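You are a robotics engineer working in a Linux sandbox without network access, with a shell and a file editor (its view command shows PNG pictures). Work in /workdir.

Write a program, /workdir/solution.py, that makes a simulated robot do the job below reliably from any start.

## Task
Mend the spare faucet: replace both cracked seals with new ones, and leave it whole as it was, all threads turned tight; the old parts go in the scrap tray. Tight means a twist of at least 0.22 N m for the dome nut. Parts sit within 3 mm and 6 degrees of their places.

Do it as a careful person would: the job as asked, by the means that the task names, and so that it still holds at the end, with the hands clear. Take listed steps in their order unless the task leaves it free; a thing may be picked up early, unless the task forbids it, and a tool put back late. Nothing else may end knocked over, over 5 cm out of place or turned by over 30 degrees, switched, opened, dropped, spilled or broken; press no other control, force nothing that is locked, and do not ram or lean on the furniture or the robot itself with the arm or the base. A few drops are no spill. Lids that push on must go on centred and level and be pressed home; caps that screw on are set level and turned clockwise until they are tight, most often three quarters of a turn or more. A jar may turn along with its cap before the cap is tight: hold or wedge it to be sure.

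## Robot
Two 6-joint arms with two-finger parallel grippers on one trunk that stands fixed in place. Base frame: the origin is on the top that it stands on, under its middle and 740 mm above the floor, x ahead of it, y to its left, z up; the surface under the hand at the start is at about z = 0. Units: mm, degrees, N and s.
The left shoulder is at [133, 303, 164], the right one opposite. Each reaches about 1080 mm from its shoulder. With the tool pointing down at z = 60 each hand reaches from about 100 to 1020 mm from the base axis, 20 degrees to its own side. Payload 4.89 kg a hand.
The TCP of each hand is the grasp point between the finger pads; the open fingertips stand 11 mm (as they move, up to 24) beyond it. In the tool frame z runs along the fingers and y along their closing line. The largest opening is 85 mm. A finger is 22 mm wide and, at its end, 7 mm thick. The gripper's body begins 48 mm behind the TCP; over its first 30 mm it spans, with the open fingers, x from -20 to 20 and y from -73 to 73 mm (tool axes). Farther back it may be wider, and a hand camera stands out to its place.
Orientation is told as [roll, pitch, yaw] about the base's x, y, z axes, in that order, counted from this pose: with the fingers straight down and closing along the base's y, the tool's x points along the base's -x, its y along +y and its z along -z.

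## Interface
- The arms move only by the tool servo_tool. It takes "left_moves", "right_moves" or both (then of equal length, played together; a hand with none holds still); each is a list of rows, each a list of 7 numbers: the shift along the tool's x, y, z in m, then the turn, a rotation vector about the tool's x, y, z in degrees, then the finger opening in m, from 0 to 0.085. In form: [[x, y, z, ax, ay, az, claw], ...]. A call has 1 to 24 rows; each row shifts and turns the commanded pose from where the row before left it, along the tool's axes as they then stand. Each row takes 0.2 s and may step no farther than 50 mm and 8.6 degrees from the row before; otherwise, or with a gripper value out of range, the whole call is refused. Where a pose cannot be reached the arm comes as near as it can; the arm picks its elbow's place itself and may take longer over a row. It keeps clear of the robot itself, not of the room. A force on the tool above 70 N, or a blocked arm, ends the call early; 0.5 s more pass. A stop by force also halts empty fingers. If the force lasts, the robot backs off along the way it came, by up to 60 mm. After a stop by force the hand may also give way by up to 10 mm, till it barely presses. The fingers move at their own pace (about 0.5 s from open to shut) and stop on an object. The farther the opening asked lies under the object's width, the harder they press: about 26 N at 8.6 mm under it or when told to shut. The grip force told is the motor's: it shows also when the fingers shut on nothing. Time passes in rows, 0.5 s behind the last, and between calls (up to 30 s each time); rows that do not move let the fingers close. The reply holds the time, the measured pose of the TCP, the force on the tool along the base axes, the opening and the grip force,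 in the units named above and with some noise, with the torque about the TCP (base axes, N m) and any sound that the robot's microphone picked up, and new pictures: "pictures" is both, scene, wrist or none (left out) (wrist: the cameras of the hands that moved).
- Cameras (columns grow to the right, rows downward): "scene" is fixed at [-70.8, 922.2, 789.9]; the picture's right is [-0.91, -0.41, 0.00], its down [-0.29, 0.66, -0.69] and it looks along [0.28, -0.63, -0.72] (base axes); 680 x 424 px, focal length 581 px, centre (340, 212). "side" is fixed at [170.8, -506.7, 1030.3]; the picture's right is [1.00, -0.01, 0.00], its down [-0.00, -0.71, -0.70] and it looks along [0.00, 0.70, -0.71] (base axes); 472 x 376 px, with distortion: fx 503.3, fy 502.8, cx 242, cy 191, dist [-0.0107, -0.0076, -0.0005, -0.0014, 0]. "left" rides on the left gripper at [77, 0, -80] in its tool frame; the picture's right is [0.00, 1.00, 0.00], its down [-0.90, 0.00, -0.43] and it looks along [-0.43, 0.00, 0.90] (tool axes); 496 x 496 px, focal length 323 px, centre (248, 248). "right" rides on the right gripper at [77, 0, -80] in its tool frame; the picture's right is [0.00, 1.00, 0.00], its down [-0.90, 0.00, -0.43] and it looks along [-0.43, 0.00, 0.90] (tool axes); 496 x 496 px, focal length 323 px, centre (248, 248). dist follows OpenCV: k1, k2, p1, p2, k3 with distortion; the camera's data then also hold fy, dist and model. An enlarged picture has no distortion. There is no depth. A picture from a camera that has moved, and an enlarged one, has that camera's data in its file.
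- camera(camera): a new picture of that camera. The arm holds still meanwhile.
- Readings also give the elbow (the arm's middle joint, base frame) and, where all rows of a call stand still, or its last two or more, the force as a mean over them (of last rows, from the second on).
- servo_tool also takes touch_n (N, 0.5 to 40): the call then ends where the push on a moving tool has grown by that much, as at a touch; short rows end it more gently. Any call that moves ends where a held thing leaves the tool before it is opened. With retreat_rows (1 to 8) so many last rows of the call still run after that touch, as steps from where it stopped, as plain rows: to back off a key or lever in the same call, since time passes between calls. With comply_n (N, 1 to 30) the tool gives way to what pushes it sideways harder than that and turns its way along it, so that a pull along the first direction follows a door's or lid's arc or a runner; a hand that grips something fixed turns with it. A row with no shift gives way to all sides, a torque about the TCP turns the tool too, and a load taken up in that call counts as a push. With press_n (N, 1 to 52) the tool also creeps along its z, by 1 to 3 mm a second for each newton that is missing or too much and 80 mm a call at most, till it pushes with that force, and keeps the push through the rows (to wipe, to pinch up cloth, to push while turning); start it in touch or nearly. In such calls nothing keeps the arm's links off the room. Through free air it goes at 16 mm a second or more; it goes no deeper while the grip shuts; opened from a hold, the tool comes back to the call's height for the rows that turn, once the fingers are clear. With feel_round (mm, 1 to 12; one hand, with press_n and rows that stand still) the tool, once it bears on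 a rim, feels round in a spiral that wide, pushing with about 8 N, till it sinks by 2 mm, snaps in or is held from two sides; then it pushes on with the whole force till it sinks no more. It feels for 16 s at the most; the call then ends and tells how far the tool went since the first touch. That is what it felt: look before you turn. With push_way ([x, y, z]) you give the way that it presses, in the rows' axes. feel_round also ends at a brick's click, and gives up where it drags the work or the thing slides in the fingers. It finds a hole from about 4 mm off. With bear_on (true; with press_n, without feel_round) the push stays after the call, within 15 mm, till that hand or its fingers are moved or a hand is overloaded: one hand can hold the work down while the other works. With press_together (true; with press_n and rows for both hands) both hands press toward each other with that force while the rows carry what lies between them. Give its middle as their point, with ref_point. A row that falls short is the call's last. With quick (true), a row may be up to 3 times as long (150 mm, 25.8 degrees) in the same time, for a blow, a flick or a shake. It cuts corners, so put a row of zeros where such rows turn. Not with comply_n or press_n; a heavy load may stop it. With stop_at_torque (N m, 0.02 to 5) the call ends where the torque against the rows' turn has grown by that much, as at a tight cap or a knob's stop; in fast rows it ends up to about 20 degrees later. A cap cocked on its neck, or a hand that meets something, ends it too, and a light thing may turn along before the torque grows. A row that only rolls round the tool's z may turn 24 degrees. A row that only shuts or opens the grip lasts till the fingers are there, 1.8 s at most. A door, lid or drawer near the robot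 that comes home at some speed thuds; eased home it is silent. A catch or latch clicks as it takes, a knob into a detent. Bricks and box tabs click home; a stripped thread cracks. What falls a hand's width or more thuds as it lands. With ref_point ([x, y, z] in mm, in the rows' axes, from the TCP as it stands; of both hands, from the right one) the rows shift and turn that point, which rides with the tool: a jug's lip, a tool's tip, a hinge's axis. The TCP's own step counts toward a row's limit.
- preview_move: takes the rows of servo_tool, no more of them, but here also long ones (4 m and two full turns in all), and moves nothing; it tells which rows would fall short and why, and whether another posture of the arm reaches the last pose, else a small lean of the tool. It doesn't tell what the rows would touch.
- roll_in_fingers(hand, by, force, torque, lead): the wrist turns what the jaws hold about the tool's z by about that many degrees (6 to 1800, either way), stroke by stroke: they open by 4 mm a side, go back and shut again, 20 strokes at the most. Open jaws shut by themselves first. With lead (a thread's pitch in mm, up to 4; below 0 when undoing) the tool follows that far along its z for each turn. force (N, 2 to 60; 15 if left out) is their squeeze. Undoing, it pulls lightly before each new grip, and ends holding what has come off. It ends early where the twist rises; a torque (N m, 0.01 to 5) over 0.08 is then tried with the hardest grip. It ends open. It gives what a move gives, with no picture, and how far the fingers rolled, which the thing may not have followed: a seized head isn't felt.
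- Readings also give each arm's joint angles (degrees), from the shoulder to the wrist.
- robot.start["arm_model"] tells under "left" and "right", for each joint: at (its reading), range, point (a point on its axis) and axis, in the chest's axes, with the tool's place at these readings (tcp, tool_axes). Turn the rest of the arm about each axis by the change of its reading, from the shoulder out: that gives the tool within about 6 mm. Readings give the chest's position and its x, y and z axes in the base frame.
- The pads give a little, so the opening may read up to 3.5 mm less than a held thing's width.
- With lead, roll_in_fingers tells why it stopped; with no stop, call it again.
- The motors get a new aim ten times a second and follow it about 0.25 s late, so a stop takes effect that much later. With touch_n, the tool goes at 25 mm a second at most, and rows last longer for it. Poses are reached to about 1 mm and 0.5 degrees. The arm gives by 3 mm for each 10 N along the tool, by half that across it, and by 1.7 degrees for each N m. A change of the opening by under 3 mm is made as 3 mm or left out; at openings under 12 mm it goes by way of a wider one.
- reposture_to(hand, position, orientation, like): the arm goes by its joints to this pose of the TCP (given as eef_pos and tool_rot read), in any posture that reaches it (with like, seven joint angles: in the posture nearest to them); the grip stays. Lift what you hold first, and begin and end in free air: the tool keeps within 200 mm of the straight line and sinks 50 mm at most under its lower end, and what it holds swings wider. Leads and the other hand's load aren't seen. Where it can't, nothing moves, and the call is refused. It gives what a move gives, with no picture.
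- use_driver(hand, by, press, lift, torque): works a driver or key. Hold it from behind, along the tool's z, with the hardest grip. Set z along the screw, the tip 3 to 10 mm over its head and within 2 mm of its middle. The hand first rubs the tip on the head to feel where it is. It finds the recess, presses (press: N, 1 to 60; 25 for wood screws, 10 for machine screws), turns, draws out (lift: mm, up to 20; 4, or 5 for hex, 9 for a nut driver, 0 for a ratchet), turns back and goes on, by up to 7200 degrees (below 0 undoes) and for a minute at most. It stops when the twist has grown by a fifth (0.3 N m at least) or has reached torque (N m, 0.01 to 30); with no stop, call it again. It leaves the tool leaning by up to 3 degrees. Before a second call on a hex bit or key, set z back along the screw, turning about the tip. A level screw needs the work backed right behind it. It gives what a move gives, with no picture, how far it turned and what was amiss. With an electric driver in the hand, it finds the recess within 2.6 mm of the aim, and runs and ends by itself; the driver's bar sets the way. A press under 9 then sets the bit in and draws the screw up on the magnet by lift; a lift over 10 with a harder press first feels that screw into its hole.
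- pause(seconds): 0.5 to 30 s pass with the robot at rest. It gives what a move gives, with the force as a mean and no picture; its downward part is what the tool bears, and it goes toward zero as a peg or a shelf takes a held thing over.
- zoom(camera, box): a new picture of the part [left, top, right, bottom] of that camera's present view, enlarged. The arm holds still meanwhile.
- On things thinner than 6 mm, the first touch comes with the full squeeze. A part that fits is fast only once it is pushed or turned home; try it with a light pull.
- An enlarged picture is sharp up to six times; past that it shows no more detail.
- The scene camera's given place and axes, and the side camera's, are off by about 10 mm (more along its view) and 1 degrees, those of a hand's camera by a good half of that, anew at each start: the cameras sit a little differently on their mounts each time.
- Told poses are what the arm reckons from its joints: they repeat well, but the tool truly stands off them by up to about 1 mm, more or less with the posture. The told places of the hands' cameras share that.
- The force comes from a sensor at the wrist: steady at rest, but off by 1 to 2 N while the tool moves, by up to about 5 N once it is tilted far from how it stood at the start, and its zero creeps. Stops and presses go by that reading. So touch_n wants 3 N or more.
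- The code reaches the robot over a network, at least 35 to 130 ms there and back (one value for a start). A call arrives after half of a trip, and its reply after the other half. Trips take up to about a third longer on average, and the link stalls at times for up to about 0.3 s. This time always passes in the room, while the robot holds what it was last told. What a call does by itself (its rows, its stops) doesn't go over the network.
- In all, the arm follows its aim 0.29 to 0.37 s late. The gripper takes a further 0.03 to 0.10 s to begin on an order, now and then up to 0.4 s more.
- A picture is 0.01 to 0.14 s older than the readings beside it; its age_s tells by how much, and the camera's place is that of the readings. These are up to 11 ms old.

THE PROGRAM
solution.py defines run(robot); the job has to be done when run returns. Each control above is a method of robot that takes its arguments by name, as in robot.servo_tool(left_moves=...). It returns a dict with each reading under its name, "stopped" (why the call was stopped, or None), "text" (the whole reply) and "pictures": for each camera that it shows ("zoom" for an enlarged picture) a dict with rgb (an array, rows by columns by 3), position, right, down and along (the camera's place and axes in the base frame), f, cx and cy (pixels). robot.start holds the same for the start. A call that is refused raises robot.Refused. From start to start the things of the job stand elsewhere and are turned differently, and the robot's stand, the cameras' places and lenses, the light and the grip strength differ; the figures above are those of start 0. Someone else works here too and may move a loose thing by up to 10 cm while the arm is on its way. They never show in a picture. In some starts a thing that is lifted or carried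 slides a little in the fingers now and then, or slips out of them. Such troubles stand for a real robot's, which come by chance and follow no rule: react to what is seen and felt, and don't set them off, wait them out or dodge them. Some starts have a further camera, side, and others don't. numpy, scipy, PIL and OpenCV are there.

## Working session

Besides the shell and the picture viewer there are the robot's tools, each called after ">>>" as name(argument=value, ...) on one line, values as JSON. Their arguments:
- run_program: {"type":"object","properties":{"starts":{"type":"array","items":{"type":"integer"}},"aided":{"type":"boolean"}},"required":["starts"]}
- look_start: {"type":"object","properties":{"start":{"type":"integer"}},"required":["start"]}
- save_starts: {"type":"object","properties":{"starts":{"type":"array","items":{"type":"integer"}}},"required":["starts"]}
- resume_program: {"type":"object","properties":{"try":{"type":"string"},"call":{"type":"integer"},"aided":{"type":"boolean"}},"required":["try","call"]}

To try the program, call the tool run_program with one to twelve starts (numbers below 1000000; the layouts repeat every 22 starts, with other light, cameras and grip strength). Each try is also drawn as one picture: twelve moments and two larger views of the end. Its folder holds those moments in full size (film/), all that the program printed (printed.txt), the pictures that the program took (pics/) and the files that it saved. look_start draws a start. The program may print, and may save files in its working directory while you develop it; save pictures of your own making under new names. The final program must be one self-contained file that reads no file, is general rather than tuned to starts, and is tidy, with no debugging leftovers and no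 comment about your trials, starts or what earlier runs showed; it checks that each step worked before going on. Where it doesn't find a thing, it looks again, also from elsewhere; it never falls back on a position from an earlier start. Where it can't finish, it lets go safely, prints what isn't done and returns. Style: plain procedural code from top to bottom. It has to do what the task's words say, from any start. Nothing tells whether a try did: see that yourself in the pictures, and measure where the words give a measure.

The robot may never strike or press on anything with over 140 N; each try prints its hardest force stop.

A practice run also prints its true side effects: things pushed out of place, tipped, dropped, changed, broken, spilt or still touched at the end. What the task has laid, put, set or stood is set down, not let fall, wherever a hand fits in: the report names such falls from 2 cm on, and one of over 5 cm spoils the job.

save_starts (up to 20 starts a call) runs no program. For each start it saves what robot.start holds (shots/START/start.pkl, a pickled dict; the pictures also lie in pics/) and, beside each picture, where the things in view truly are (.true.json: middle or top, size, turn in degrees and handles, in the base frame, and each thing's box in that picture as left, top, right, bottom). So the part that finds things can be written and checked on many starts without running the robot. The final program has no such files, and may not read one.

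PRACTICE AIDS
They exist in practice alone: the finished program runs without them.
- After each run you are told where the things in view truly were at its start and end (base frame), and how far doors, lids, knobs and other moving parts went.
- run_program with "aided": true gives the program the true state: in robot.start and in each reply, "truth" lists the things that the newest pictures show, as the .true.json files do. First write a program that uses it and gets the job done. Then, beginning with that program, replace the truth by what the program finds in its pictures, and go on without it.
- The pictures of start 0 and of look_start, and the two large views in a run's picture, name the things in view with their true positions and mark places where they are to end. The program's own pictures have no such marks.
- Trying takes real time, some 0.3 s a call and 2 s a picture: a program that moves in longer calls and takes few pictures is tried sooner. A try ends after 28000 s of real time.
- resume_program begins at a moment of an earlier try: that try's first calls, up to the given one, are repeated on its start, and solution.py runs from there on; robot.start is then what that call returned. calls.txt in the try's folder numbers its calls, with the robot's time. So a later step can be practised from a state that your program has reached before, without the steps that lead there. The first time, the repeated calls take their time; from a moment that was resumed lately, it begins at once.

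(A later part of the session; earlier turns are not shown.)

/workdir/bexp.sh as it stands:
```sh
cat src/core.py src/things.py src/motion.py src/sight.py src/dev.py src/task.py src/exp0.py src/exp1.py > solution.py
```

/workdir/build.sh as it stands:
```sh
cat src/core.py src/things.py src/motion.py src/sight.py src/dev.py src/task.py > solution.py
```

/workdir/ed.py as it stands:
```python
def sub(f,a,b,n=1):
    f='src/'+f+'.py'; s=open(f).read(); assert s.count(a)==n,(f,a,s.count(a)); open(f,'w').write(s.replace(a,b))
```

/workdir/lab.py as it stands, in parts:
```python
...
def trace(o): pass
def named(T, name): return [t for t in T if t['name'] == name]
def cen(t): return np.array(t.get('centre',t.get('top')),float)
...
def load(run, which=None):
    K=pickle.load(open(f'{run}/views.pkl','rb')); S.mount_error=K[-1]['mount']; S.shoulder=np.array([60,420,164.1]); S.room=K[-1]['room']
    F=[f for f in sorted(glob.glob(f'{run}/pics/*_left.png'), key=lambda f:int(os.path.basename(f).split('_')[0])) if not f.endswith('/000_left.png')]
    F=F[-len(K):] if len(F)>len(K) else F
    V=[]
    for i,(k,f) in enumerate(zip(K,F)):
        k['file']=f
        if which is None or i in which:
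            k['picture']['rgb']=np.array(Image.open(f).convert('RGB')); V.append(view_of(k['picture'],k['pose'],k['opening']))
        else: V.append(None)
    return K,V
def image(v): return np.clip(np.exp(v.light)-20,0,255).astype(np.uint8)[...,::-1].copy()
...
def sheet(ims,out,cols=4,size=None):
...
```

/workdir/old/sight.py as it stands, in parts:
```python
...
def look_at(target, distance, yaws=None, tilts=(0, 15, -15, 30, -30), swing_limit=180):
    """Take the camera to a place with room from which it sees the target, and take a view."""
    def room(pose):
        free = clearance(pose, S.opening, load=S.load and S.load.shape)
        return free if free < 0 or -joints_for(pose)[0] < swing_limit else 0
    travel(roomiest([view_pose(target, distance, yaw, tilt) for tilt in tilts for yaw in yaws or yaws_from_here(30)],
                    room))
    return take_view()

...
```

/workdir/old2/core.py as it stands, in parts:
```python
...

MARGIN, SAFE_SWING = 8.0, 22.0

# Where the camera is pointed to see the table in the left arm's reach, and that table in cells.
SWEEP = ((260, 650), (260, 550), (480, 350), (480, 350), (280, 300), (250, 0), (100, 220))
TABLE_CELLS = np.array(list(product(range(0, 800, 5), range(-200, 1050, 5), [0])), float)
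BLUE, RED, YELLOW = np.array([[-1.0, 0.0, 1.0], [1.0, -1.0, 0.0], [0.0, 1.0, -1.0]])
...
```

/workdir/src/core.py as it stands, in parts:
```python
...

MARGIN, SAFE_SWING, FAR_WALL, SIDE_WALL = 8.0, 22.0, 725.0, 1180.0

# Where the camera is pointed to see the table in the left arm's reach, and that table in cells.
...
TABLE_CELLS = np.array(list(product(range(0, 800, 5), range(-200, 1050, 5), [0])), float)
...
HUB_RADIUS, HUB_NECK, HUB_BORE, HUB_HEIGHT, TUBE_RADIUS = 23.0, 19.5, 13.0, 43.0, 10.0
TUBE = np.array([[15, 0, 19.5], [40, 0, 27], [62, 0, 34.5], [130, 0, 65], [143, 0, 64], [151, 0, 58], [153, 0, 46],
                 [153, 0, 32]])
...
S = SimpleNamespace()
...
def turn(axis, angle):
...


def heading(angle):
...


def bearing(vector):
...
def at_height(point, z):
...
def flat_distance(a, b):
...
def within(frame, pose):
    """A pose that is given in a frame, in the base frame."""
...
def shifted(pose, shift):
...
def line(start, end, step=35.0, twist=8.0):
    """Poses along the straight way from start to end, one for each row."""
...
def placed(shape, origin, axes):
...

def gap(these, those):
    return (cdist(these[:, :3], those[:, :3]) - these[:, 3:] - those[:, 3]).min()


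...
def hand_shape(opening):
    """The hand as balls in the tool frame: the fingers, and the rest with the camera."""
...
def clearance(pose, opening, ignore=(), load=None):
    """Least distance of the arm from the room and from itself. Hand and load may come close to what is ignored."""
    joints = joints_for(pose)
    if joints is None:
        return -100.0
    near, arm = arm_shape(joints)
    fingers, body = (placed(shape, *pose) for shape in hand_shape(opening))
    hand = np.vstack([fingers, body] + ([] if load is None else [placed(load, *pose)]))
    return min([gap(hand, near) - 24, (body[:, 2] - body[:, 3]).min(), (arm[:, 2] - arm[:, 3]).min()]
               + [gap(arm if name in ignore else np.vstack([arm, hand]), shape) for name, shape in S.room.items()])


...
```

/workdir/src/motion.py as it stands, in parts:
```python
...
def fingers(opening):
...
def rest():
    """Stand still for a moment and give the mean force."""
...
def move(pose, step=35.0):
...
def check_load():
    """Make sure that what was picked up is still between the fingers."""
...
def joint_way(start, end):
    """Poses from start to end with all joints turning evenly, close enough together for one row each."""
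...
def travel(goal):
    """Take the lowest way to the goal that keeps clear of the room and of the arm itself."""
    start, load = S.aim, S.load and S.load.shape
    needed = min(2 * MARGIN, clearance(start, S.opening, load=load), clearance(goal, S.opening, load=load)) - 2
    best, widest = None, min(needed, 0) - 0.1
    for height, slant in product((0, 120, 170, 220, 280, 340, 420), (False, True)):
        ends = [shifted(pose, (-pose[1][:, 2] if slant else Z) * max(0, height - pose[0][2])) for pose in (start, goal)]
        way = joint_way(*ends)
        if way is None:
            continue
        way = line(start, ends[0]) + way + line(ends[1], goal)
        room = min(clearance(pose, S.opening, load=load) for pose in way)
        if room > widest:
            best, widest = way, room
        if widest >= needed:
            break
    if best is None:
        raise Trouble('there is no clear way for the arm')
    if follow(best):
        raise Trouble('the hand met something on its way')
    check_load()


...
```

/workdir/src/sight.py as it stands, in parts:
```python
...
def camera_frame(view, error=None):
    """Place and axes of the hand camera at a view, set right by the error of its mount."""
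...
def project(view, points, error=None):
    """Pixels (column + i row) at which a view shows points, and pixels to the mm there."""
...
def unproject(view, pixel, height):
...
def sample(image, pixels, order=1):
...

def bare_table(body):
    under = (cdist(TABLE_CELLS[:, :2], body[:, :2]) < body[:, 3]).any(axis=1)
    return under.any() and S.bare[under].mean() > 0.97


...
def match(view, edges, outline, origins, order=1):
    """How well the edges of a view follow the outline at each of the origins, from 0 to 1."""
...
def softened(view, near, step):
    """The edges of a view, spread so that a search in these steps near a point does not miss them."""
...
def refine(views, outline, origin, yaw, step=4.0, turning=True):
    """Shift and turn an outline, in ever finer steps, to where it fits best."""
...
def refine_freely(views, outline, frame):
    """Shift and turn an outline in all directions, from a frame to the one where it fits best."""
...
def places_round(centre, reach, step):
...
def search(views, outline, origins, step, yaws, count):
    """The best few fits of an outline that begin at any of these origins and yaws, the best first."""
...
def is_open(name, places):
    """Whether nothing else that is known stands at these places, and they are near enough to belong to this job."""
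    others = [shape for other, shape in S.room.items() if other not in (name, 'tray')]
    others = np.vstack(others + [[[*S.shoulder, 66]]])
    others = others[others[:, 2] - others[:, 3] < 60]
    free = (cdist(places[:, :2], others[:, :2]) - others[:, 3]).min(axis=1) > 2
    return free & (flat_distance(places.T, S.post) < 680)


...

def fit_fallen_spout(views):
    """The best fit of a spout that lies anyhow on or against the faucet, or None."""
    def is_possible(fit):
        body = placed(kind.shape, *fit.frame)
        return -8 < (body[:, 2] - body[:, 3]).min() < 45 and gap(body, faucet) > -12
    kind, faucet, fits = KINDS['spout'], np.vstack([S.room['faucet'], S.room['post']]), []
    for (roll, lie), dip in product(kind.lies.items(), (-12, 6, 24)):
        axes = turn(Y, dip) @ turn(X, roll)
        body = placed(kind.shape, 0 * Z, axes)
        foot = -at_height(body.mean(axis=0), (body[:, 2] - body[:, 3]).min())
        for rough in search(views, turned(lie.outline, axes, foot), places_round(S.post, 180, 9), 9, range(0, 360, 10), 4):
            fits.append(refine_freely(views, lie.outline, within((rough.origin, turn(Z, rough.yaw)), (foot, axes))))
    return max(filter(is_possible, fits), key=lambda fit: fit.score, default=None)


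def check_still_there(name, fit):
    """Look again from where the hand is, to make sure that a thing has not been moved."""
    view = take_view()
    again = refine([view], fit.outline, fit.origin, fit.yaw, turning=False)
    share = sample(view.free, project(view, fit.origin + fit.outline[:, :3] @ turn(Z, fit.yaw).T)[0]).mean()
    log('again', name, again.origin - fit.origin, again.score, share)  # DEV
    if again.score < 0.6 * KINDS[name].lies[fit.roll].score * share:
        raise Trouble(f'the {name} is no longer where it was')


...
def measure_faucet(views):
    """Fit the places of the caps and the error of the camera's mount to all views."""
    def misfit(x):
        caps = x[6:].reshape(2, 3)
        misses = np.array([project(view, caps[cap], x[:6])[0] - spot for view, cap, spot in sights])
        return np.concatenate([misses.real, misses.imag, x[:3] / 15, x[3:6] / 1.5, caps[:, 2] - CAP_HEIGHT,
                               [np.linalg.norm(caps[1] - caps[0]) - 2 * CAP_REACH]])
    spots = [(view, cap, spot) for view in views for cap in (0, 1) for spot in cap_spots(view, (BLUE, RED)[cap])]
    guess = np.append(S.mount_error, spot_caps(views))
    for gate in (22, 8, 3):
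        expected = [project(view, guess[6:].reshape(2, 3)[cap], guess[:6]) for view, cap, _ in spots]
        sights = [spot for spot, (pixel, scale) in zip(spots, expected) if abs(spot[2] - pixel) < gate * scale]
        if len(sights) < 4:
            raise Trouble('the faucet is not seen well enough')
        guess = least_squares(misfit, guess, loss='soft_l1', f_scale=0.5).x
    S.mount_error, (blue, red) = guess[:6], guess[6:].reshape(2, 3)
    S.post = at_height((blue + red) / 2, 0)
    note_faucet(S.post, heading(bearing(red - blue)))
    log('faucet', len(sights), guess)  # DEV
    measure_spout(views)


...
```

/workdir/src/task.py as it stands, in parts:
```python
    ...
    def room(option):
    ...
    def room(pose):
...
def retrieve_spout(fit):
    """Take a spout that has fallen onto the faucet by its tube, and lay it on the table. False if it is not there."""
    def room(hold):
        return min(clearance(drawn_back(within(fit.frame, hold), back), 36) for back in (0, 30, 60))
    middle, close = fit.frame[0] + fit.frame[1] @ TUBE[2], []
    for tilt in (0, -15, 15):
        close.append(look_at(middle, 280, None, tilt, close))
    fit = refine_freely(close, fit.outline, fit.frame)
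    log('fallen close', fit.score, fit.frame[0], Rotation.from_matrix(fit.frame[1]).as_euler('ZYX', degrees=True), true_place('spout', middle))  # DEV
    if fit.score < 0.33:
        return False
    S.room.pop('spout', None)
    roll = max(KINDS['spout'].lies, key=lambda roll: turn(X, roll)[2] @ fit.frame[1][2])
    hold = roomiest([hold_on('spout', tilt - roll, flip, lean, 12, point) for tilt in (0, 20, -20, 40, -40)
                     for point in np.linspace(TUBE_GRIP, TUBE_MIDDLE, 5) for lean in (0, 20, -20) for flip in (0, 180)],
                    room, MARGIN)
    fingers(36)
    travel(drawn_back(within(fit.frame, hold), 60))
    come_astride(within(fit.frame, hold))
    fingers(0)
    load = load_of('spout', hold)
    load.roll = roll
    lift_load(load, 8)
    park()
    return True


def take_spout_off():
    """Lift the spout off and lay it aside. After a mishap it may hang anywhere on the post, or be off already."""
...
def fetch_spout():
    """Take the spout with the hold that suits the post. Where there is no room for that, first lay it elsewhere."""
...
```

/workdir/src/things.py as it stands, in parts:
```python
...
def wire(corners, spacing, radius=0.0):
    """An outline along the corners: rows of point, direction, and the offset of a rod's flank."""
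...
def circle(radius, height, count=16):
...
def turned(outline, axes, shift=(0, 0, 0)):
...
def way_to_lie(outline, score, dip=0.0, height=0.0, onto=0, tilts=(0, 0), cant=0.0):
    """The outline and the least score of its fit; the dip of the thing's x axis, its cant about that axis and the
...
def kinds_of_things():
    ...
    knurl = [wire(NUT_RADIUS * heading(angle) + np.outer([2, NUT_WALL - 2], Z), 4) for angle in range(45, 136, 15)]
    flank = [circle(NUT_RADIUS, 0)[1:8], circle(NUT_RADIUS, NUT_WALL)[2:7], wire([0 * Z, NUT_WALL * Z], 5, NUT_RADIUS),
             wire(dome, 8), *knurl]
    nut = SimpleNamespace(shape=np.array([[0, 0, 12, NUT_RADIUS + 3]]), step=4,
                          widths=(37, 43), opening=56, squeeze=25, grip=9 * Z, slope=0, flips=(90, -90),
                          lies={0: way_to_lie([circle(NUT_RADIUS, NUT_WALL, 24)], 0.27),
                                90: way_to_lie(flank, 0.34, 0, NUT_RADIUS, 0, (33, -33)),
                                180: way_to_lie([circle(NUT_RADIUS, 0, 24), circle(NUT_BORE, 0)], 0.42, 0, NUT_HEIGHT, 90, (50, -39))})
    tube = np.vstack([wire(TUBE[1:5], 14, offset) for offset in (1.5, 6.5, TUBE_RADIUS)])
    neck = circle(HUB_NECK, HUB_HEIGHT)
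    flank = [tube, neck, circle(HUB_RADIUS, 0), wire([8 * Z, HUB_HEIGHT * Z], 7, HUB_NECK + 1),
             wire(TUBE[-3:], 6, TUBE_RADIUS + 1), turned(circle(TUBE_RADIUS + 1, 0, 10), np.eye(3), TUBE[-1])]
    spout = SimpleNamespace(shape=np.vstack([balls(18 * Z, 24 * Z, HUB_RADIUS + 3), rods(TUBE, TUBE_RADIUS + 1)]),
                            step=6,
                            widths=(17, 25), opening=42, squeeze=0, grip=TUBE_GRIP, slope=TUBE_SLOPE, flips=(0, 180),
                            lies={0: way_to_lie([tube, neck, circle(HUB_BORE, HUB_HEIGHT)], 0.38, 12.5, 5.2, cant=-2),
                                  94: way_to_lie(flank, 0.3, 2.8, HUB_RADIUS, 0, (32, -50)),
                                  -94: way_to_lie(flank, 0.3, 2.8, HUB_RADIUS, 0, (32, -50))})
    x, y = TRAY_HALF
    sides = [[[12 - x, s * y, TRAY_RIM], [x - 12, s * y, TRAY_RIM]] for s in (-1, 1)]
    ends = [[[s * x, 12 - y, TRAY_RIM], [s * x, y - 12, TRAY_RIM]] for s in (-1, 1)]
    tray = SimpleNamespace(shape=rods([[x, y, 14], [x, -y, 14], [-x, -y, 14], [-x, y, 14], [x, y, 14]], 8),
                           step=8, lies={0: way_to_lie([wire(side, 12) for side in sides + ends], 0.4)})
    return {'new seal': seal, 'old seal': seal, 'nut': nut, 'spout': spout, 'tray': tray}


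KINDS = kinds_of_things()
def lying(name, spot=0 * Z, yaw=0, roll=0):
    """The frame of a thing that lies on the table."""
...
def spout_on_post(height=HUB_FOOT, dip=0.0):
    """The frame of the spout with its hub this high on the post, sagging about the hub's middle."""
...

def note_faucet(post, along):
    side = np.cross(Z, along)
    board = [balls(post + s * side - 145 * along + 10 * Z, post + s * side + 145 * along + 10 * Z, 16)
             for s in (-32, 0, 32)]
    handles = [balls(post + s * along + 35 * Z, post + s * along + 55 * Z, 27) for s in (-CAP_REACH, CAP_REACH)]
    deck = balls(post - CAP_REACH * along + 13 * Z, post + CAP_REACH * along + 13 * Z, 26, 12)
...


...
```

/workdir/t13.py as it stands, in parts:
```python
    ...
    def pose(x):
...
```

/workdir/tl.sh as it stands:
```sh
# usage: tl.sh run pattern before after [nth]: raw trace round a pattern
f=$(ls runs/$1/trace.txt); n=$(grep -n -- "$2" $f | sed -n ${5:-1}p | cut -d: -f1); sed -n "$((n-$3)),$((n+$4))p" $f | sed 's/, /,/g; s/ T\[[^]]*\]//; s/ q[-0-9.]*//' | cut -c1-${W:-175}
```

```bash
cd /workdir && cat > t16.py <<'E'
from lab import *
rows=pickle.load(open('side_rows.pkl','rb'))
data=[]
for run in sorted({r[0] for r in rows}):
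    sel=[r for r in rows if r[0]==run]
    K,V=load(run,[r[1] for r in sel])
    for _,i,t,d in sel:
        v=V[i]; best=None
        for roll in (94,-94):
            foot,axes=lying('spout',roll=roll); out=turned(KINDS['spout'].lies[roll].outline,axes,foot)
            o=at_height(cen(t)-turn(Z,t['yaw'])@axes@[71,0,39],0)
            f=refine([v],out,o,t['yaw'],4)
            if best is None or f.score>best[0].score: best=(f,roll,o)
        f,roll,o=best
        v.place,v.axes=camera_frame(v)
        v.light=v.light.astype(np.float16); v.edges=v.edges.astype(np.complex64); del v.contrast; v.free=v.free.astype(np.uint8)
        data.append((v,roll,f.origin,f.yaw,f.score,d,run,o,t['yaw']))
pickle.dump(data,open('side_data.pkl','wb'))
S.mount_error=np.zeros(6)
sc=np.array([d[4] for d in data]); di=np.array([d[5] for d in data])
print(np.quantile(sc[di<300],[0,.1,.5,.9]).round(2).tolist(),np.quantile(sc[di>=300],[0,.1,.5,.9]).round(2).tolist(),(di<300).sum())
# mean rectified picture
gx,gz=np.meshgrid(np.arange(-40,180,0.25),np.arange(95,-20,-0.25))
ims=[]
for v,roll,o,yaw,s,d,*_ in data:
    if d>300 or s<0.26: continue
    fr=lying('spout',o,yaw,roll); P=fr[0]+np.stack([gx,0*gx,gz],-1)@fr[1].T
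    px=project(v,P)[0]; ims.append((sample(v.light[...,1].astype(np.float32),px),sample(np.abs(v.edges),px)))
print(len(ims))
a=np.mean([i[0] for i in ims],0); e=np.mean([i[1] for i in ims],0)
n=lambda x:(255*(x-x.min())/(x.max()-x.min())).astype(np.uint8)
im=cv2.cvtColor(np.vstack([n(a),n(e)]),cv2.COLOR_GRAY2BGR)
out=KINDS['spout'].lies[94].outline
for r in out:
    nrm=np.array([-r[5],r[3]]); p=np.array([r[0],r[2]])+nrm*r[6]
    cv2.circle(im,(int((p[0]+40)*4),int((95-p[1])*4)+gx.shape[0]),2,(0,0,255),-1)
cv2.imwrite('o.png',im)
E
python3 t16.py
```

```text
[0.03, 0.06, 0.3, 0.43] [0.01, 0.08, 0.26, 0.42] 94
59
```

View /workdir/o.png

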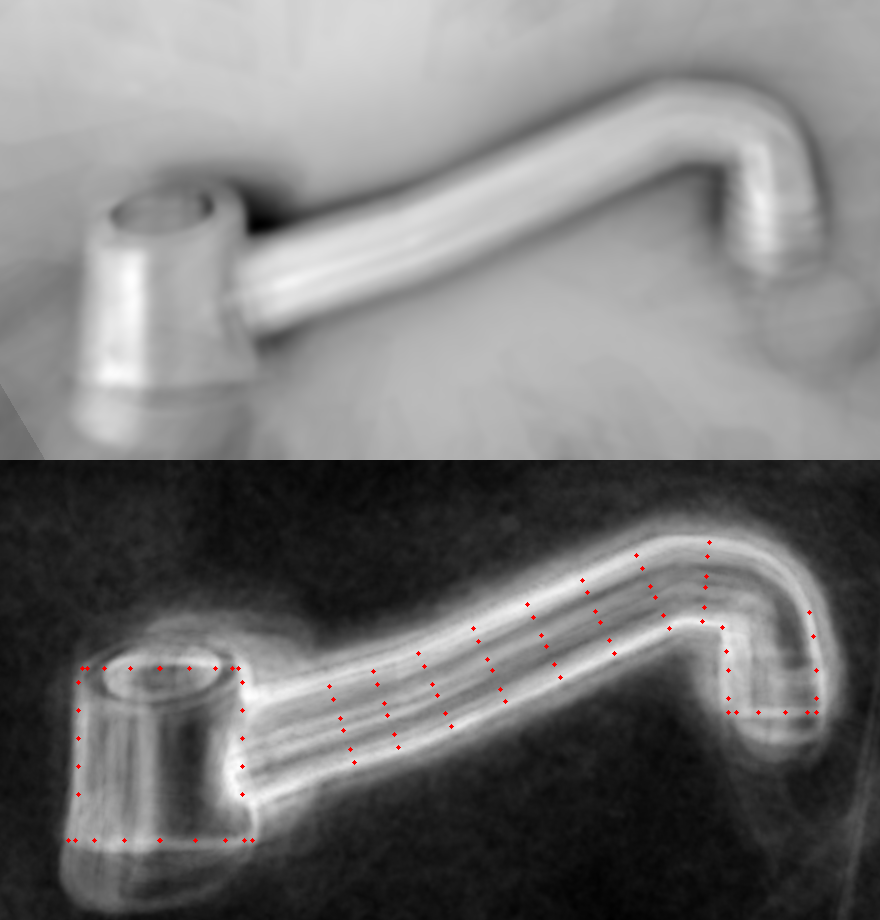

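```bash
cd /workdir && cat > t17.py <<'E'
from lab import *
S.mount_error=np.zeros(6)
data=pickle.load(open('side_data.pkl','rb'))
good=[]
for v,roll,o,yaw,s,d,run,o0,yaw0 in data:
    fr=lying('spout',o,yaw,roll)
    share=sample(v.free.astype(np.float32),project(v,fr[0]+KINDS['spout'].lies[roll].outline[:,:3]@fr[1].T)[0]).mean()
    if share>0.9 and flat_distance(o,o0)<8: v.edges=v.edges.astype(complex); good.append((v,roll,o,yaw,s,d,run))
print(len(good), sum(g[5]<300 for g in good), np.quantile([g[4] for g in good],[0,.1,.5,.9]).round(2).tolist())
def half(r,h,side,count=16): 
    c=circle(r,h,count); return c[c[:,1]*side>1]
def groups(side):
    G={}
    for off in (1.5,4,6.5,9,10,11): G[f'tube{off}']=wire(TUBE[1:4],14,off)
    G['root']=wire([[24,0,22.2],TUBE[1]],8,10)
    for off in (6.5,10): G[f'bend{off}']=wire(TUBE[3:7],6,off)
    for off in (2,6,10,11): G[f'out{off}']=wire(TUBE[-2:],5,off)
    for off in (3,8,13,17,19.5,21): G[f'hub{off}']=wire([8*Z,40*Z],7,off)
    G['neck up']=half(19.5,43,side); G['neck low']=half(19.5,43,-side); G['bore']=circle(13,43)
    G['foot up']=half(23,0,side); G['foot low']=half(23,0,-side); G['footbore']=circle(19,0)
    G['mouth up']=turned(half(11,0,side,10),np.eye(3),TUBE[-1]); G['mouth low']=turned(half(11,0,-side,10),np.eye(3),TUBE[-1])
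    return G
if __name__=='__main__':
    R=defaultdict(list)
    for v,roll,o,yaw,s,d,run in good:
        fr=lying('spout',o,yaw,roll); e=softened(v,o,1.5)
        for k,g in groups(np.sign(roll)).items(): R[k].append(match(v,e,turned(g,fr[1]),fr[0]))
    near=np.array([g[5]<300 for g in good])
    for k,x in R.items(): x=np.array(x); print(f'{k:10s}',np.quantile(x[near],[.1,.5]).round(2).tolist(),np.quantile(x[~near],[.1,.5]).round(2).tolist())
E
python3 t17.py
```

```text
72 45 [0.01, 0.08, 0.39, 0.45]
tube1.5    [0.15, 0.44] [0.1, 0.39]
tube4      [0.11, 0.31] [0.09, 0.32]
tube6.5    [0.16, 0.46] [0.13, 0.4]
tube9      [0.14, 0.62] [0.14, 0.53]
tube10     [0.14, 0.58] [0.15, 0.54]
tube11     [0.12, 0.52] [0.14, 0.49]
root       [-0.01, 0.52] [0.01, 0.42]
bend6.5    [0.01, 0.31] [-0.01, 0.27]
bend10     [0.01, 0.47] [0.01, 0.37]
out2       [-0.01, 0.28] [-0.04, 0.25]
out6       [-0.02, 0.21] [-0.01, 0.34]
out10      [0.01, 0.3] [-0.0, 0.43]
out11      [0.01, 0.37] [-0.01, 0.42]
hub3       [-0.01, 0.21] [-0.04, 0.31]
hub8       [-0.11, -0.01] [0.01, 0.29]
hub13      [-0.02, 0.24] [0.02, 0.29]
hub17      [-0.0, 0.23] [-0.03, 0.43]
hub19.5    [0.01, 0.29] [-0.0, 0.35]
hub21      [0.0, 0.32] [0.07, 0.29]
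neck up    [0.01, 0.35] [0.01, 0.35]
neck low   [-0.09, 0.25] [-0.34, -0.18]
bore       [-0.01, 0.13] [-0.09, 0.03]
foot up    [0.01, 0.35] [0.05, 0.37]
foot low   [-0.28, -0.11] [-0.26, 0.24]
footbore   [-0.09, 0.01] [0.0, 0.29]
mouth up   [-0.25, 0.5] [-0.02, 0.21]
mouth low  [-0.36, 0.02] [-0.07, 0.37]
```

```bash
cd /workdir && python3 - <<'E'
s=open('lab.py').read()
s=s.replace("""    F=F[-len(K):] if len(F)>len(K) else F
""","""    if len(F)>len(K):
        P=[np.array(json.load(open(f[:-4]+'.json'))['position']) for f in F]; G=[]; j=0
        for k in K:
            while np.abs(P[j]-k['picture']['position']).max()>0.15: j+=1
            G.append(F[j]); j+=1
        F=G
""")
open('lab.py','w').write(s)
E
python3 t16.py && python3 t17.py
```

```text
[0.13, 0.29, 0.36, 0.44] [0.1, 0.2, 0.32, 0.44] 94
92
88 56 [0.23, 0.3, 0.4, 0.45]
tube1.5    [0.21, 0.52] [0.15, 0.47]
tube4      [0.19, 0.35] [0.24, 0.41]
tube6.5    [0.26, 0.45] [0.31, 0.44]
tube9      [0.42, 0.62] [0.44, 0.61]
tube10     [0.45, 0.65] [0.48, 0.56]
tube11     [0.38, 0.55] [0.36, 0.51]
root       [0.34, 0.56] [0.12, 0.59]
bend6.5    [0.18, 0.31] [0.13, 0.31]
bend10     [0.34, 0.47] [0.17, 0.46]
out2       [0.02, 0.35] [-0.01, 0.38]
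out6       [0.03, 0.24] [0.1, 0.4]
out10      [0.1, 0.3] [0.18, 0.47]
out11      [0.17, 0.4] [0.34, 0.51]
hub3       [0.01, 0.19] [0.13, 0.34]
hub8       [-0.12, -0.0] [0.11, 0.31]
hub13      [0.07, 0.27] [0.16, 0.31]
hub17      [0.08, 0.27] [0.21, 0.44]
hub19.5    [0.15, 0.3] [0.27, 0.42]
hub21      [0.13, 0.33] [0.2, 0.36]
neck up    [0.3, 0.39] [0.2, 0.37]
neck low   [-0.27, 0.29] [-0.35, -0.18]
bore       [-0.04, 0.29] [-0.09, 0.06]
foot up    [0.14, 0.39] [0.27, 0.41]
foot low   [-0.27, -0.12] [-0.19, 0.43]
footbore   [-0.1, 0.02] [0.08, 0.38]
mouth up   [-0.34, 0.46] [0.03, 0.24]
mouth low  [-0.35, 0.25] [0.01, 0.41]
```

```bash
cd /workdir && cat > t18.py <<'E'
from t17 import *
def cand(side):
    C={}
    G=groups(side)
    path=np.vstack([[24,0,22.2],TUBE[1:]])
    hub=lambda r: wire([6*Z,40*Z],7,r)
    C['old']=KINDS['spout'].lies[94].outline
    C['a']=np.vstack([wire(path,9,9.7),hub(19.5),G['neck up'],G['foot up']])
    C['b']=np.vstack([wire(path[:4],14,9.7),wire(path[3:],6,10.3),hub(19.5),hub(17),G['neck up'],G['foot up']])
    C['c']=np.vstack([wire(path[:4],14,9.7),wire(path[:4],14,1.5),wire(path[3:],6,10.3),hub(19.5),G['neck up'],G['foot up']])
    return C
def outline_for(name,roll):
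    foot,axes=lying('spout',roll=roll); return turned(cand(np.sign(roll))[name],axes,foot)
names=list(cand(1))
P=defaultdict(list)
for v,roll,o,yaw,s,d,run in good:
    for n in names: P[n].append(refine([v],outline_for(n,roll),o,yaw,4).score)
near=np.array([g[5]<300 for g in good])
for n in names: x=np.array(P[n]); print(n,len(outline_for(n,94)),'true near',np.quantile(x[near],[0,.1,.5]).round(2).tolist(),'far',np.quantile(x[~near],[0,.1,.5]).round(2).tolist(),flush=True)
del data,good
N=defaultdict(list)
for run,idx in (('runs/077_start147',range(24,100,5)),('runs/081_start148',range(40,100,6))):
    K,V=load(run,idx); S.post=at_height(S.room['post'][0],0)
    for i in idx:
        v=V[i]; T=named(K[i]['truth'],'swivel spout')
        origins=places_round(unproject(v,v.centre,0),int(0.6*v.place[2]),6); origins=origins[is_open('spout',origins)]
        if not len(origins): continue
        for n in names:
            best=(0,)
            for roll in (94,-94):
                out=outline_for(n,roll)
                for f in search([v],out,origins,6,np.arange(0,360,6),4):
                    mid=f.origin+turn(Z,f.yaw)@out[:,:3].mean(axis=0)
                    if is_open('spout',mid[None])[0] and not (T and flat_distance(mid,cen(T[0]))<70) and f.score>best[0]: best=(round(f.score,2),mid[:2].round().tolist())
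            N[n].append(best)
for n in names: print(n,sorted(N[n],reverse=True)[:6])
E
time python3 t18.py
```

```text
88 56 [0.23, 0.3, 0.4, 0.45]
old 108 true near [0.29, 0.3, 0.38] far [0.23, 0.29, 0.41]
a 60 true near [0.41, 0.44, 0.54] far [0.33, 0.44, 0.54]
b 66 true near [0.35, 0.38, 0.49] far [0.34, 0.4, 0.51]
c 72 true near [0.38, 0.41, 0.51] far [0.3, 0.39, 0.52]
old [(np.float64(0.36), [350.0, 325.0]), (np.float64(0.32), [178.0, 344.0]), (np.float64(0.31), [129.0, 494.0]), (np.float64(0.3), [305.0, 516.0]), (np.float64(0.3), [186.0, 260.0]), (np.float64(0.3), [142.0, 344.0])]
a [(np.float64(0.39), [358.0, 324.0]), (np.float64(0.39), [191.0, 261.0]), (np.float64(0.36), [174.0, 394.0]), (np.float64(0.35), [184.0, 349.0]), (np.float64(0.33), [313.0, 534.0]), (np.float64(0.33), [193.0, 348.0])]
b [(np.float64(0.37), [394.0, 375.0]), (np.float64(0.36), [176.0, 392.0]), (np.float64(0.34), [166.0, 454.0]), (np.float64(0.32), [225.0, 350.0]), (np.float64(0.31), [193.0, 336.0]), (np.float64(0.3), [412.0, 692.0])]
c [(np.float64(0.41), [179.0, 344.0]), (np.float64(0.41), [174.0, 345.0]), (np.float64(0.39), [192.0, 254.0]), (np.float64(0.38), [350.0, 330.0]), (np.float64(0.37), [188.0, 176.0]), (np.float64(0.36), [184.0, 270.0])]
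real	5m6.896s
user	4m43.243s
sys	0m23.033s
```

```bash
cd /workdir && grep -n "stopped in row" runs/077_start147/trace.txt | grep -v "changed by\|left the tool" | sed 's/, /,/g' | cut -c1-230; W=200 sh tl.sh 077_start147 "met something on its way" 5 5; grep "^# view" runs/077_start147/trace.txt | tail -14 | tr '\n' ' '
```

```text
843:1590.8 p[282.8,1083.8,245.0] r[0.6,47.8,-14.2] F[0.6,-0.3,-0.8] T[0.03,0.11,0.01] w85.2/0.0 q-67.8 e[95.8,1.8,150.2]  stopped in row 5 (left hand): the force on the tool passed its limit a | stops so far: 1,the hardest at 70 N
862:1645.7 p[284.8,1099.1,261.7] r[3.4,46.3,-29.8] F[0.8,-2.1,-0.8] T[0.18,0.1,-0.12] w85.2/0.1 q-68.7 e[103.8,39.3,166.9]  stopped in row 5 (left hand): the force on the tool passed its limit a | stops so far: 2,the hardest at 70
866:1647.3 p[275.6,1097.9,250.9] r[3.6,48.7,-27.6] F[-0.7,-1.6,-1.2] T[0.07,0.04,-0.06] w85.2/0.0 q-68.8 e[91.7,2.7,109.8]  stopped in row 4 (left hand): the force on the tool passed its limit a | stops so far: 3,the hardest at 70
872:1659.8 p[296.2,1094.9,287.9] r[0.5,42.5,-30.2] F[0.6,-0.5,-0.7] T[0.08,0.09,-0.02] w85.2/0.1 q-68.5 e[110.7,31.5,193.1]  stopped in row 4 (left hand): the force on the tool passed its limit a | stops so far: 4,the hardest at 7
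877:1663.0 p[249.4,1107.0,242.2] r[5.0,38.1,-22.2] F[0.8,-1.4,-1.5] T[0.19,0.18,-0.05] w42.4/0.0 q-73.6 e[188.2,5.0,154.2]  stopped in row 5 (left hand): the force on the tool passed its limit a | stops so far: 5,the hardest at 70
902:1731.5 p[289.7,1084.6,298.8] r[2.4,42.5,-14.5] F[0.5,-2.4,-0.6] T[0.22,0.16,-0.06] w85.2/0.0 q-68.5 e[116.2,-0.2,204.0]  stopped in row 4 (left hand): the force on the tool passed its limit a | stops so far: 6,the hardest at 7
#   sight spout [[[-22.00,1114.00],336,-94,0.38,1,1],[[32.00,1124.00],190,94,0.35,1,0],[[5.00,1150.00],10,94,0.35,1,1]]
# located spout [-22.4,1113.8,0.0] 336.23 -94 0.38 [TRUE,[476.00,714.00,17.00],42.00,94]
# roll over [-15,15,336.23,0]
1661.5 p[296.2,1095.0,287.7] r[0.4,42.4,-30.2] F[0.7,-0.6,-1.0] w42.4/0.0 e[0.0,0.1,-0.2]   | stops so far: 4,the hardest at 70 N
1663.0 p[249.4,1107.0,242.2] r[5.0,38.1,-22.2] F[0.8,-1.4,-1.5] w42.4/0.0 e[188.2,5.0,154.2]  stopped in row 5 (left hand): the force on the tool passed its limit a | stops so far: 5,the hardest at 70
# TROUBLE the hand met something on its way [249.4,1107.0,242.2]
# == drop 140 1 1663.00
1669.1 p[241.7,1096.9,234.7] r[6.5,38.1,-21.7] F[-27.2,-51.4,-12.6] w72.0/0.0 e[-7.7,-10.1,-7.5]   | stops so far: 5,the hardest at 70 N
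1673.4 p[339.8,542.6,251.5] r[-0.2,40.5,15.3] F[0.8,-0.1,-1.0] w85.2/0.1 e[3.5,1.0,2.6]   | stops so far: 5,the hardest at 70 N
# view 169 [339.8,542.6,251.5]
1677.2 p[277.0,438.7,248.7] r[-0.1,40.3,-75.0] F[0.8,0.1,0.5] w85.2/0.0 e[0.2,0.2,-0.2]   | stops so far: 5,the hardest at 70 N
# view 162 [245.9, 1050.3, 184.0] # view 163 [309.6, 1062.9, 304.4] # view 164 [336.7, 542.3, 252.0] # view 165 [277.7, 438.0, 249.7] # view 166 [263.4, 505.1, 266.5] # view 167 [298.1, 1078.1, 304.0] # view 168 [302.5, 1086.0, 304.2] # view 169 [339.8, 542.6, 251.5] # view 170 [277.0, 438.7, 248.7] # view 171 [263.9, 505.9, 266.6] # view 172 [289.3, 558.4, 218.2] # view 173 [302.9, 468.2, 212.6] # view 174 [320.2, 638.6, 176.5] # view 175 [291.8, 1083.0, 303.2] 
```

```bash
cd /workdir && cat > t12.py <<'E'
from lab import *
K,V=load('runs/077_start147',range(150,176))
idx=[i for i in range(150,176) if K[i]['pose'][0][1]>750][:6]
print([(i,K[i]['pose'][0].round().tolist(),np.round(V[i].axes[:,2],1).tolist()) for i in idx])
sheet([image(V[i]) for i in idx],'o.png',3,400)
E
python3 t12.py
```

```text
[(150, [269.0, 952.0, 148.0], [-0.1, 0.2, -1.0]), (151, [311.0, 1014.0, 144.0], [-0.7, -0.0, -0.7]), (152, [442.0, 913.0, 163.0], [0.0, -0.0, -1.0]), (153, [471.0, 972.0, 159.0], [0.0, -0.5, -0.9]), (154, [287.0, 861.0, 323.0], [-0.0, 0.0, -1.0]), (155, [191.0, 1036.0, 125.0], [-0.5, 0.1, -0.9])]
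```

View /workdir/o.png

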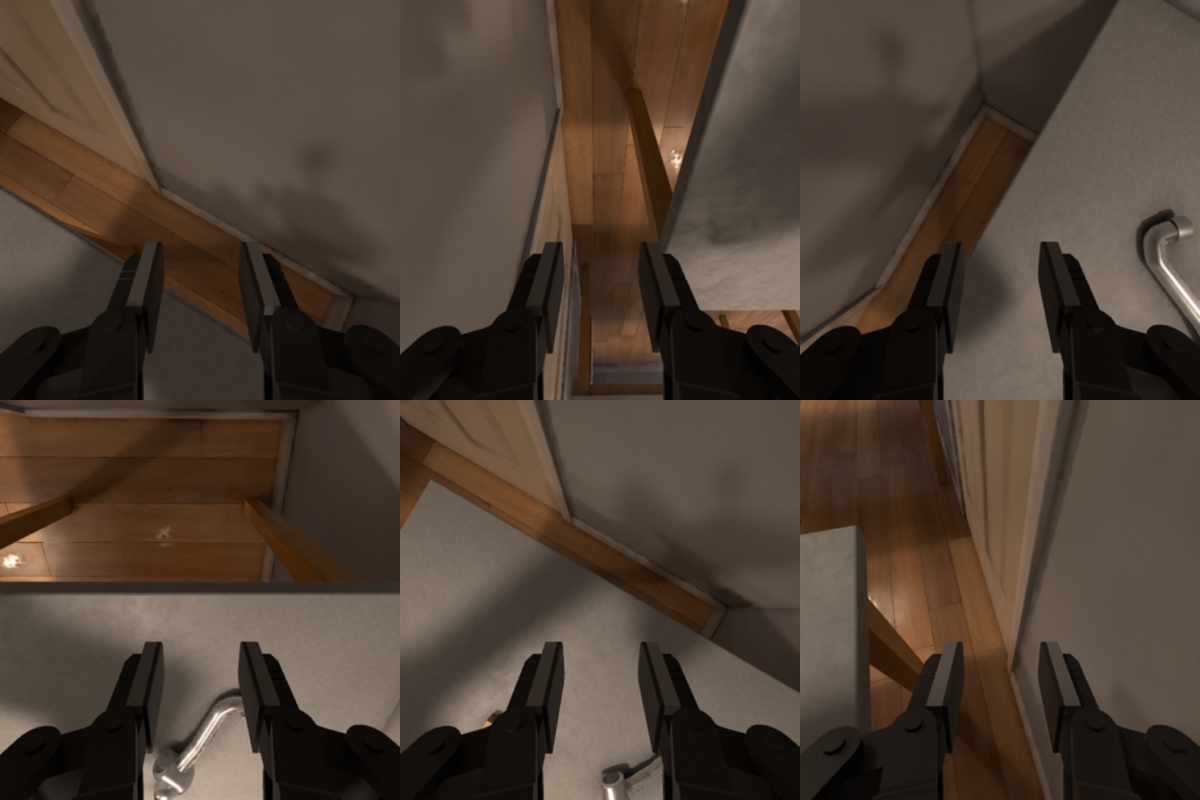

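```bash
cd /workdir && cat > t12.py <<'E'
from lab import *
K,V=load('runs/077_start147',range(150,176))
k=496/400
print(unproject(V[153],(200+193j)*k,0), unproject(V[154],(30+80j)*k,0), unproject(V[154],(399+290j)*k,0), unproject(V[154],(0+135j)*k,0))
# top-down mosaics of several starts
ims=[]
gx,gy=np.meshgrid(np.arange(900,-200,-4.),np.arange(1250,-300,-4.),indexing='ij'); P=np.stack([gx,gy,0*gx],-1)
for run in ('runs/077_start147','runs/074_start143','runs/074_start144','runs/074_start149','runs/072_start135','runs/074_start145'):
    K,V=load(run,range(0,16)); acc=[]
    for v in V[:16]:
        px=project(v,P)[0]; ok=sample(v.free,px,0)>0
        acc.append(np.where(ok[...,None],np.stack([sample(v.light[...,c],px) for c in range(3)],-1),np.nan))
    m=np.nanmedian(acc,0); im=np.nan_to_num(np.clip(np.exp(m)-20,0,255)).astype(np.uint8)[...,::-1].copy()
    for y in (1000,500,0): cv2.line(im,((1250-y)//4,0),((1250-y)//4,400),(0,255,0),1)
    for x in (700,0): cv2.line(im,(0,(900-x)//4),(400,(900-x)//4),(0,255,0),1)
    ims.append(im)
sheet(ims,'o.png',3)
E
python3 t12.py 2>/dev/null
```

```text
[473.4 929.2   0. ] [-61.2 924.8  -0. ] [624.4 931.1   0. ] [-57.7 824.4  -0. ]
```

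View /workdir/o.png

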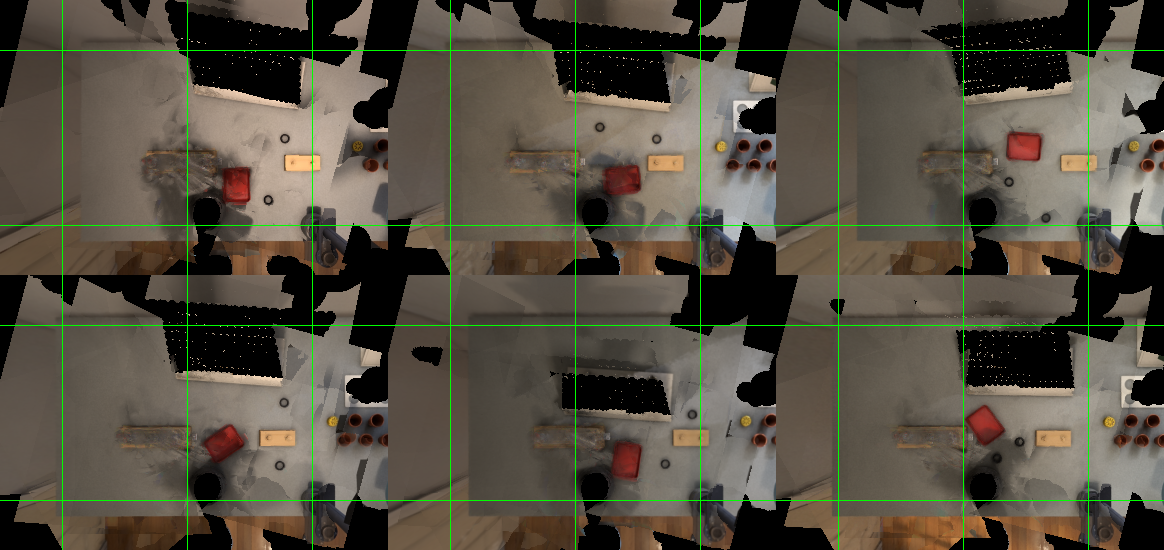

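```bash
cd /workdir && python3 - <<'E'
from ed import sub
sub('core',"MARGIN, SAFE_SWING, FAR_WALL, SIDE_WALL = 8.0, 22.0, 725.0, 1180.0\n",
"""MARGIN, SAFE_SWING = 8.0, 22.0

# The room: its walls, the table's near edge, and how far the table goes on to the left of the faucet.
FAR_WALL, SIDE_WALL, NEAR_EDGE, LEFT_OF_FAUCET = 725.0, 1130.0, -60.0, 410.0
""",1)
sub('core','''def gap(these, those):''','''def lowest(shape):
    return (shape[:, 2] - shape[:, 3]).min()


def gap(these, those):''',1)
sub('core',"(body[:, 2] - body[:, 3]).min(), (arm[:, 2] - arm[:, 3]).min()]","lowest(body), lowest(arm)]",1)
sub('motion','''    start, load = S.aim, S.load and S.load.shape
    needed = min(2 * MARGIN, clearance(start, S.opening, load=load), clearance(goal, S.opening, load=load)) - 2
''','''    def room(pose):
        return min(clearance(pose, S.opening, load=load), lowest(placed(ends, *pose)) - 15)
    start, load = S.aim, S.load and S.load.shape
    ends = hand_shape(S.opening)[0] if load is None else load
    needed = min(2 * MARGIN, room(start), room(goal)) - 2
''',1)
sub('motion','''        ends = [shifted(pose, (-pose[1][:, 2] if slant else Z) * max(0, height - pose[0][2])) for pose in (start, goal)]
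        way = joint_way(*ends)
        if way is None:
            continue
        way = line(start, ends[0]) + way + line(ends[1], goal)
        room = min(clearance(pose, S.opening, load=load) for pose in way)
        if room > widest:
            best, widest = way, room
''','''        tops = [shifted(pose, (-pose[1][:, 2] if slant else Z) * max(0, height - pose[0][2])) for pose in (start, goal)]
        way = joint_way(*tops)
        if way is None:
            continue
        way = line(start, tops[0]) + way + line(tops[1], goal)
        free = min(map(room, way))
        if free > widest:
            best, widest = way, free
''',1)
sub('things','''    tube = np.vstack([wire(TUBE[1:5], 14, offset) for offset in (1.5, 6.5, TUBE_RADIUS)])
    neck = circle(HUB_NECK, HUB_HEIGHT)
    flank = [tube, neck, circle(HUB_RADIUS, 0), wire([8 * Z, HUB_HEIGHT * Z], 7, HUB_NECK + 1),
             wire(TUBE[-3:], 6, TUBE_RADIUS + 1), turned(circle(TUBE_RADIUS + 1, 0, 10), np.eye(3), TUBE[-1])]
''','''    streaks = [wire(TUBE[1:5], 14, offset) for offset in (1.5, 6.5, TUBE_RADIUS)]
    neck, foot = circle(HUB_NECK, HUB_HEIGHT), circle(HUB_RADIUS, 0)
    flank = [wire([0.6 * TUBE[0] + 0.4 * TUBE[1], *TUBE[1:]], 9, TUBE_RADIUS - 0.3), wire([6 * Z, 40 * Z], 7, HUB_NECK)]
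''',1)
sub('things','''way_to_lie([tube, neck, circle(HUB_BORE''','''way_to_lie([*streaks, neck, circle(HUB_BORE''',1)
sub('things','''94: way_to_lie(flank, 0.3, 2.8, HUB_RADIUS, 0, (32, -50)),
                                  -94: way_to_lie(flank, 0.3, 2.8, HUB_RADIUS, 0, (32, -50))})''',
'''94: way_to_lie([*flank, neck[1:8], foot[1:8]], 0.37, 2.8, HUB_RADIUS, 0, (32, -50)),
                                  -94: way_to_lie([*flank, neck[9:], foot[9:]], 0.37, 2.8, HUB_RADIUS, 0, (32, -50))})''',1)
sub('things','''def note_faucet(post, along):
    side = np.cross(Z, along)''','''def note_faucet(post, along):
    S.post, S.along, side = post, along, np.cross(Z, along)''',1)
sub('sight','''    S.post = at_height((blue + red) / 2, 0)
    note_faucet(S.post, heading(bearing(red - blue)))''','''    note_faucet(at_height((blue + red) / 2, 0), heading(bearing(red - blue)))''',1)
sub('sight','''def bare_table(body):
    under = (cdist(TABLE_CELLS[:, :2], body[:, :2]) < body[:, 3]).any(axis=1)
    return under.any() and S.bare[under].mean() > 0.97
''','''def on_table(places):
    return (places[:, 0] > NEAR_EDGE) & (places[:, 0] < FAR_WALL) & (places[:, 1] < S.post[1] + LEFT_OF_FAUCET)


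def bare_table(body):
    under = (cdist(TABLE_CELLS[:, :2], body[:, :2]) < body[:, 3]).any(axis=1)
    return under.any() and on_table(TABLE_CELLS[under]).all() and S.bare[under].mean() > 0.97
''',1)
sub('sight','''    return free & (flat_distance(places.T, S.post) < 680)''','''    return free & on_table(places) & (flat_distance(places.T, S.post) < 680)''',1)
sub('sight','''    """Whether nothing else that is known stands at these places, and they are near enough to belong to this job."""''',
'''    """Whether these places lie on this job's part of the table, with nothing else that is known standing there."""''',1)
s=open('src/sight.py').read()
a=s.index('def fit_fallen_spout'); b=s.index('def check_still_there')
s=s[:a]+'''def may_be_fallen_spout(frame):
    """Whether the spout can lie so. One along the faucet is not believed: the faucet's own edges look like that."""
    body = placed(KINDS['spout'].shape, *frame)
    tube = heading(bearing(frame[1] @ (TUBE[3] - TUBE[1])))
    return -8 < lowest(body) < 45 and gap(body * [1, 1, 1, 0], S.room['faucet']) > 0 and abs(tube @ S.along) < 0.98


def fit_fallen_spout(views):
    """The best fit of a spout that lies anyhow on or against the faucet, or None."""
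    kind, origins, fits = KINDS['spout'], places_round(S.post, 180, 9), []
    for (roll, lie), dip in product(kind.lies.items(), (-12, 6, 24)):
        axes = turn(Y, dip) @ turn(X, roll)
        body = placed(kind.shape, 0 * Z, axes)
        foot = -at_height(body.mean(axis=0), lowest(body))
        yaws = [yaw for yaw in range(0, 360, 10) if may_be_fallen_spout(within((0 * Z, turn(Z, yaw)), (foot, axes)))]
        for rough in search(views, turned(lie.outline, axes, foot), origins, 9, yaws, 4):
            fits.append(refine_freely(views, lie.outline, within((rough.origin, turn(Z, rough.yaw)), (foot, axes))))
    return max((fit for fit in fits if may_be_fallen_spout(fit.frame)), key=lambda fit: fit.score, default=None)


'''+s[b:]
open('src/sight.py','w').write(s)
sub('task',"    if fit.score < 0.33:\n        return False","    if fit.score < 0.38 or not may_be_fallen_spout(fit.frame):\n        return False",1)
E
cat > t14.py <<'E'
from lab import *
for run in ('runs/074_start147','runs/077_start147','runs/077_start143'):
    views=[]; sets=[]
    for l in open(run+'/trace.txt'):
        if l.startswith('# view'): views.append(int(l.split()[2]))
        if l.startswith('# spout') and len(views)>16: sets.append((views[-3:],l.strip()))
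    sets=sets[:6]
    K,V=load(run,[i for s,_ in sets for i in s]); note_faucet(at_height(S.room['post'][0],0),Y)
    for idx,l in sets:
        f=fit_fallen_spout([V[i] for i in idx]); T=[t for i in idx for t in named(K[i]['truth'],'swivel spout')][:1]
        print(run[5:],l[8:],f and (round(f.score,2),(f.frame[0]+f.frame[1]@[71,0,39]).round().tolist(),Rotation.from_matrix(f.frame[1]).as_euler('ZYX',degrees=True).round().tolist()),[(t['centre'],t['yaw'],t['tilt']) for t in T],flush=True)
E
time python3 t14.py
```

```text
074_start147 [-51, 22] 56 0.28 (np.float64(0.46), [310.0, 440.0, 34.0], [-18.0, 20.0, 100.0]) [([312.0, 438.0, 38.0], -19.0, 99)]
074_start147 [-51, 22] 50 0.32 (np.float64(0.57), [313.0, 436.0, 35.0], [-15.0, 20.0, 96.0]) [([314.0, 435.0, 38.0], -15.0, 96)]
074_start147 [-49, 18] 53 0.35 (np.float64(0.61), [313.0, 436.0, 36.0], [-15.0, 19.0, 97.0]) [([314.0, 435.0, 38.0], -15.0, 96)]
074_start147 [-44, 2] 56 0.25 (np.float64(0.47), [314.0, 436.0, 36.0], [-15.0, 19.0, 96.0]) [([315.0, 436.0, 38.0], -14.0, 96)]
074_start147 [-94, 6] 50 0.21 (np.float64(0.21), [284.0, 499.0, 55.0], [-78.0, -15.0, -101.0]) [([315.0, 436.0, 38.0], -14.0, 96)]
077_start147 [-69, 22] 53 0.22 None [([451.0, 707.0, 28.0], -29.0, 13)]
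077_start147 [-48, 22] 50 0.32 (np.float64(0.61), [311.0, 446.0, 34.0], [-12.0, 20.0, 100.0]) [([313.0, 446.0, 38.0], -13.0, 101)]
077_start147 [-49, 22] 56 0.31 (np.float64(0.62), [312.0, 446.0, 35.0], [-13.0, 19.0, 100.0]) [([313.0, 446.0, 38.0], -13.0, 101)]
077_start147 [-69, 2] 59 0.22 None [([476.0, 714.0, 17.0], 42.0, 94)]
077_start147 [-64, 2] 56 0.21 (np.float64(0.22), [283.0, 530.0, 34.0], [85.0, 4.0, 97.0]) [([476.0, 714.0, 17.0], 42.0, 94)]
077_start147 [-69, 22] 53 0.22 None [([476.0, 714.0, 17.0], 42.0, 94)]
077_start143 [-55, 2] 53 0.20 (np.float64(0.24), [281.0, 555.0, 44.0], [-88.0, 12.0, -99.0]) [([445.0, 806.0, 28.0], -32.0, 12)]
077_start143 [-85, 10] 77 0.62 None [([263.0, 546.0, 110.0], -84.0, 7)]
077_start143 [-101, 2] 56 0.20 (np.float64(0.37), [391.0, 491.0, 27.0], [-136.0, 6.0, -98.0]) [([394.0, 487.0, 17.0], -139.0, 94)]
077_start143 [-62, 2] 53 0.19 None [([346.0, 914.0, 28.0], 123.0, 12)]
077_start143 [61, 2] 53 0.18 None [([346.0, 914.0, 28.0], 123.0, 12)]
077_start143 [-101, 2] 56 0.20 (np.float64(0.34), [429.0, 491.0, 17.0], [-118.0, 6.0, 84.0]) [([431.0, 490.0, 17.0], -121.0, 94)]
real	4m44.427s
user	4m44.079s
sys	0m0.213s
```

```bash
cd /workdir && cat > src/exp1.py <<'E'


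def drop_at(height, offset):
    def step():
        if S.failures:
            return take_spout_off()
        fetch_spout()
        S.spout_yaw = S.lift_yaw
        over = shifted(within(spout_on_post(height), S.spout_hold), np.array([*offset, 0.]))
        travel(shifted(over, 25 * Z))
        move(over, 15)
        fingers(50)
        rest()
        check_load()
    return 'drop %s' % (height,), step


JOB = JOB[:10] + tuple(drop_at(*a) for a in ((128, (6, 0)), (135, (-6, 3)), (145, (3, 8)), (125, (0, -8)), (140, (15, 10)), (126, (-5, -5))))
E
sh bexp.sh; cat > lg2.sh <<'E'
grep "^# " runs/$1*/trace.txt | grep -v "# view\|sight\|# again\|# park" | sed -n "/$2/,\$p" | sed 's/\.00//g; s/, /,/g; s/^# //; s/\.[0-9],/,/g; s/\.[0-9]\]/]/g' | cut -c1-120
E
```

```text
(no output)
```

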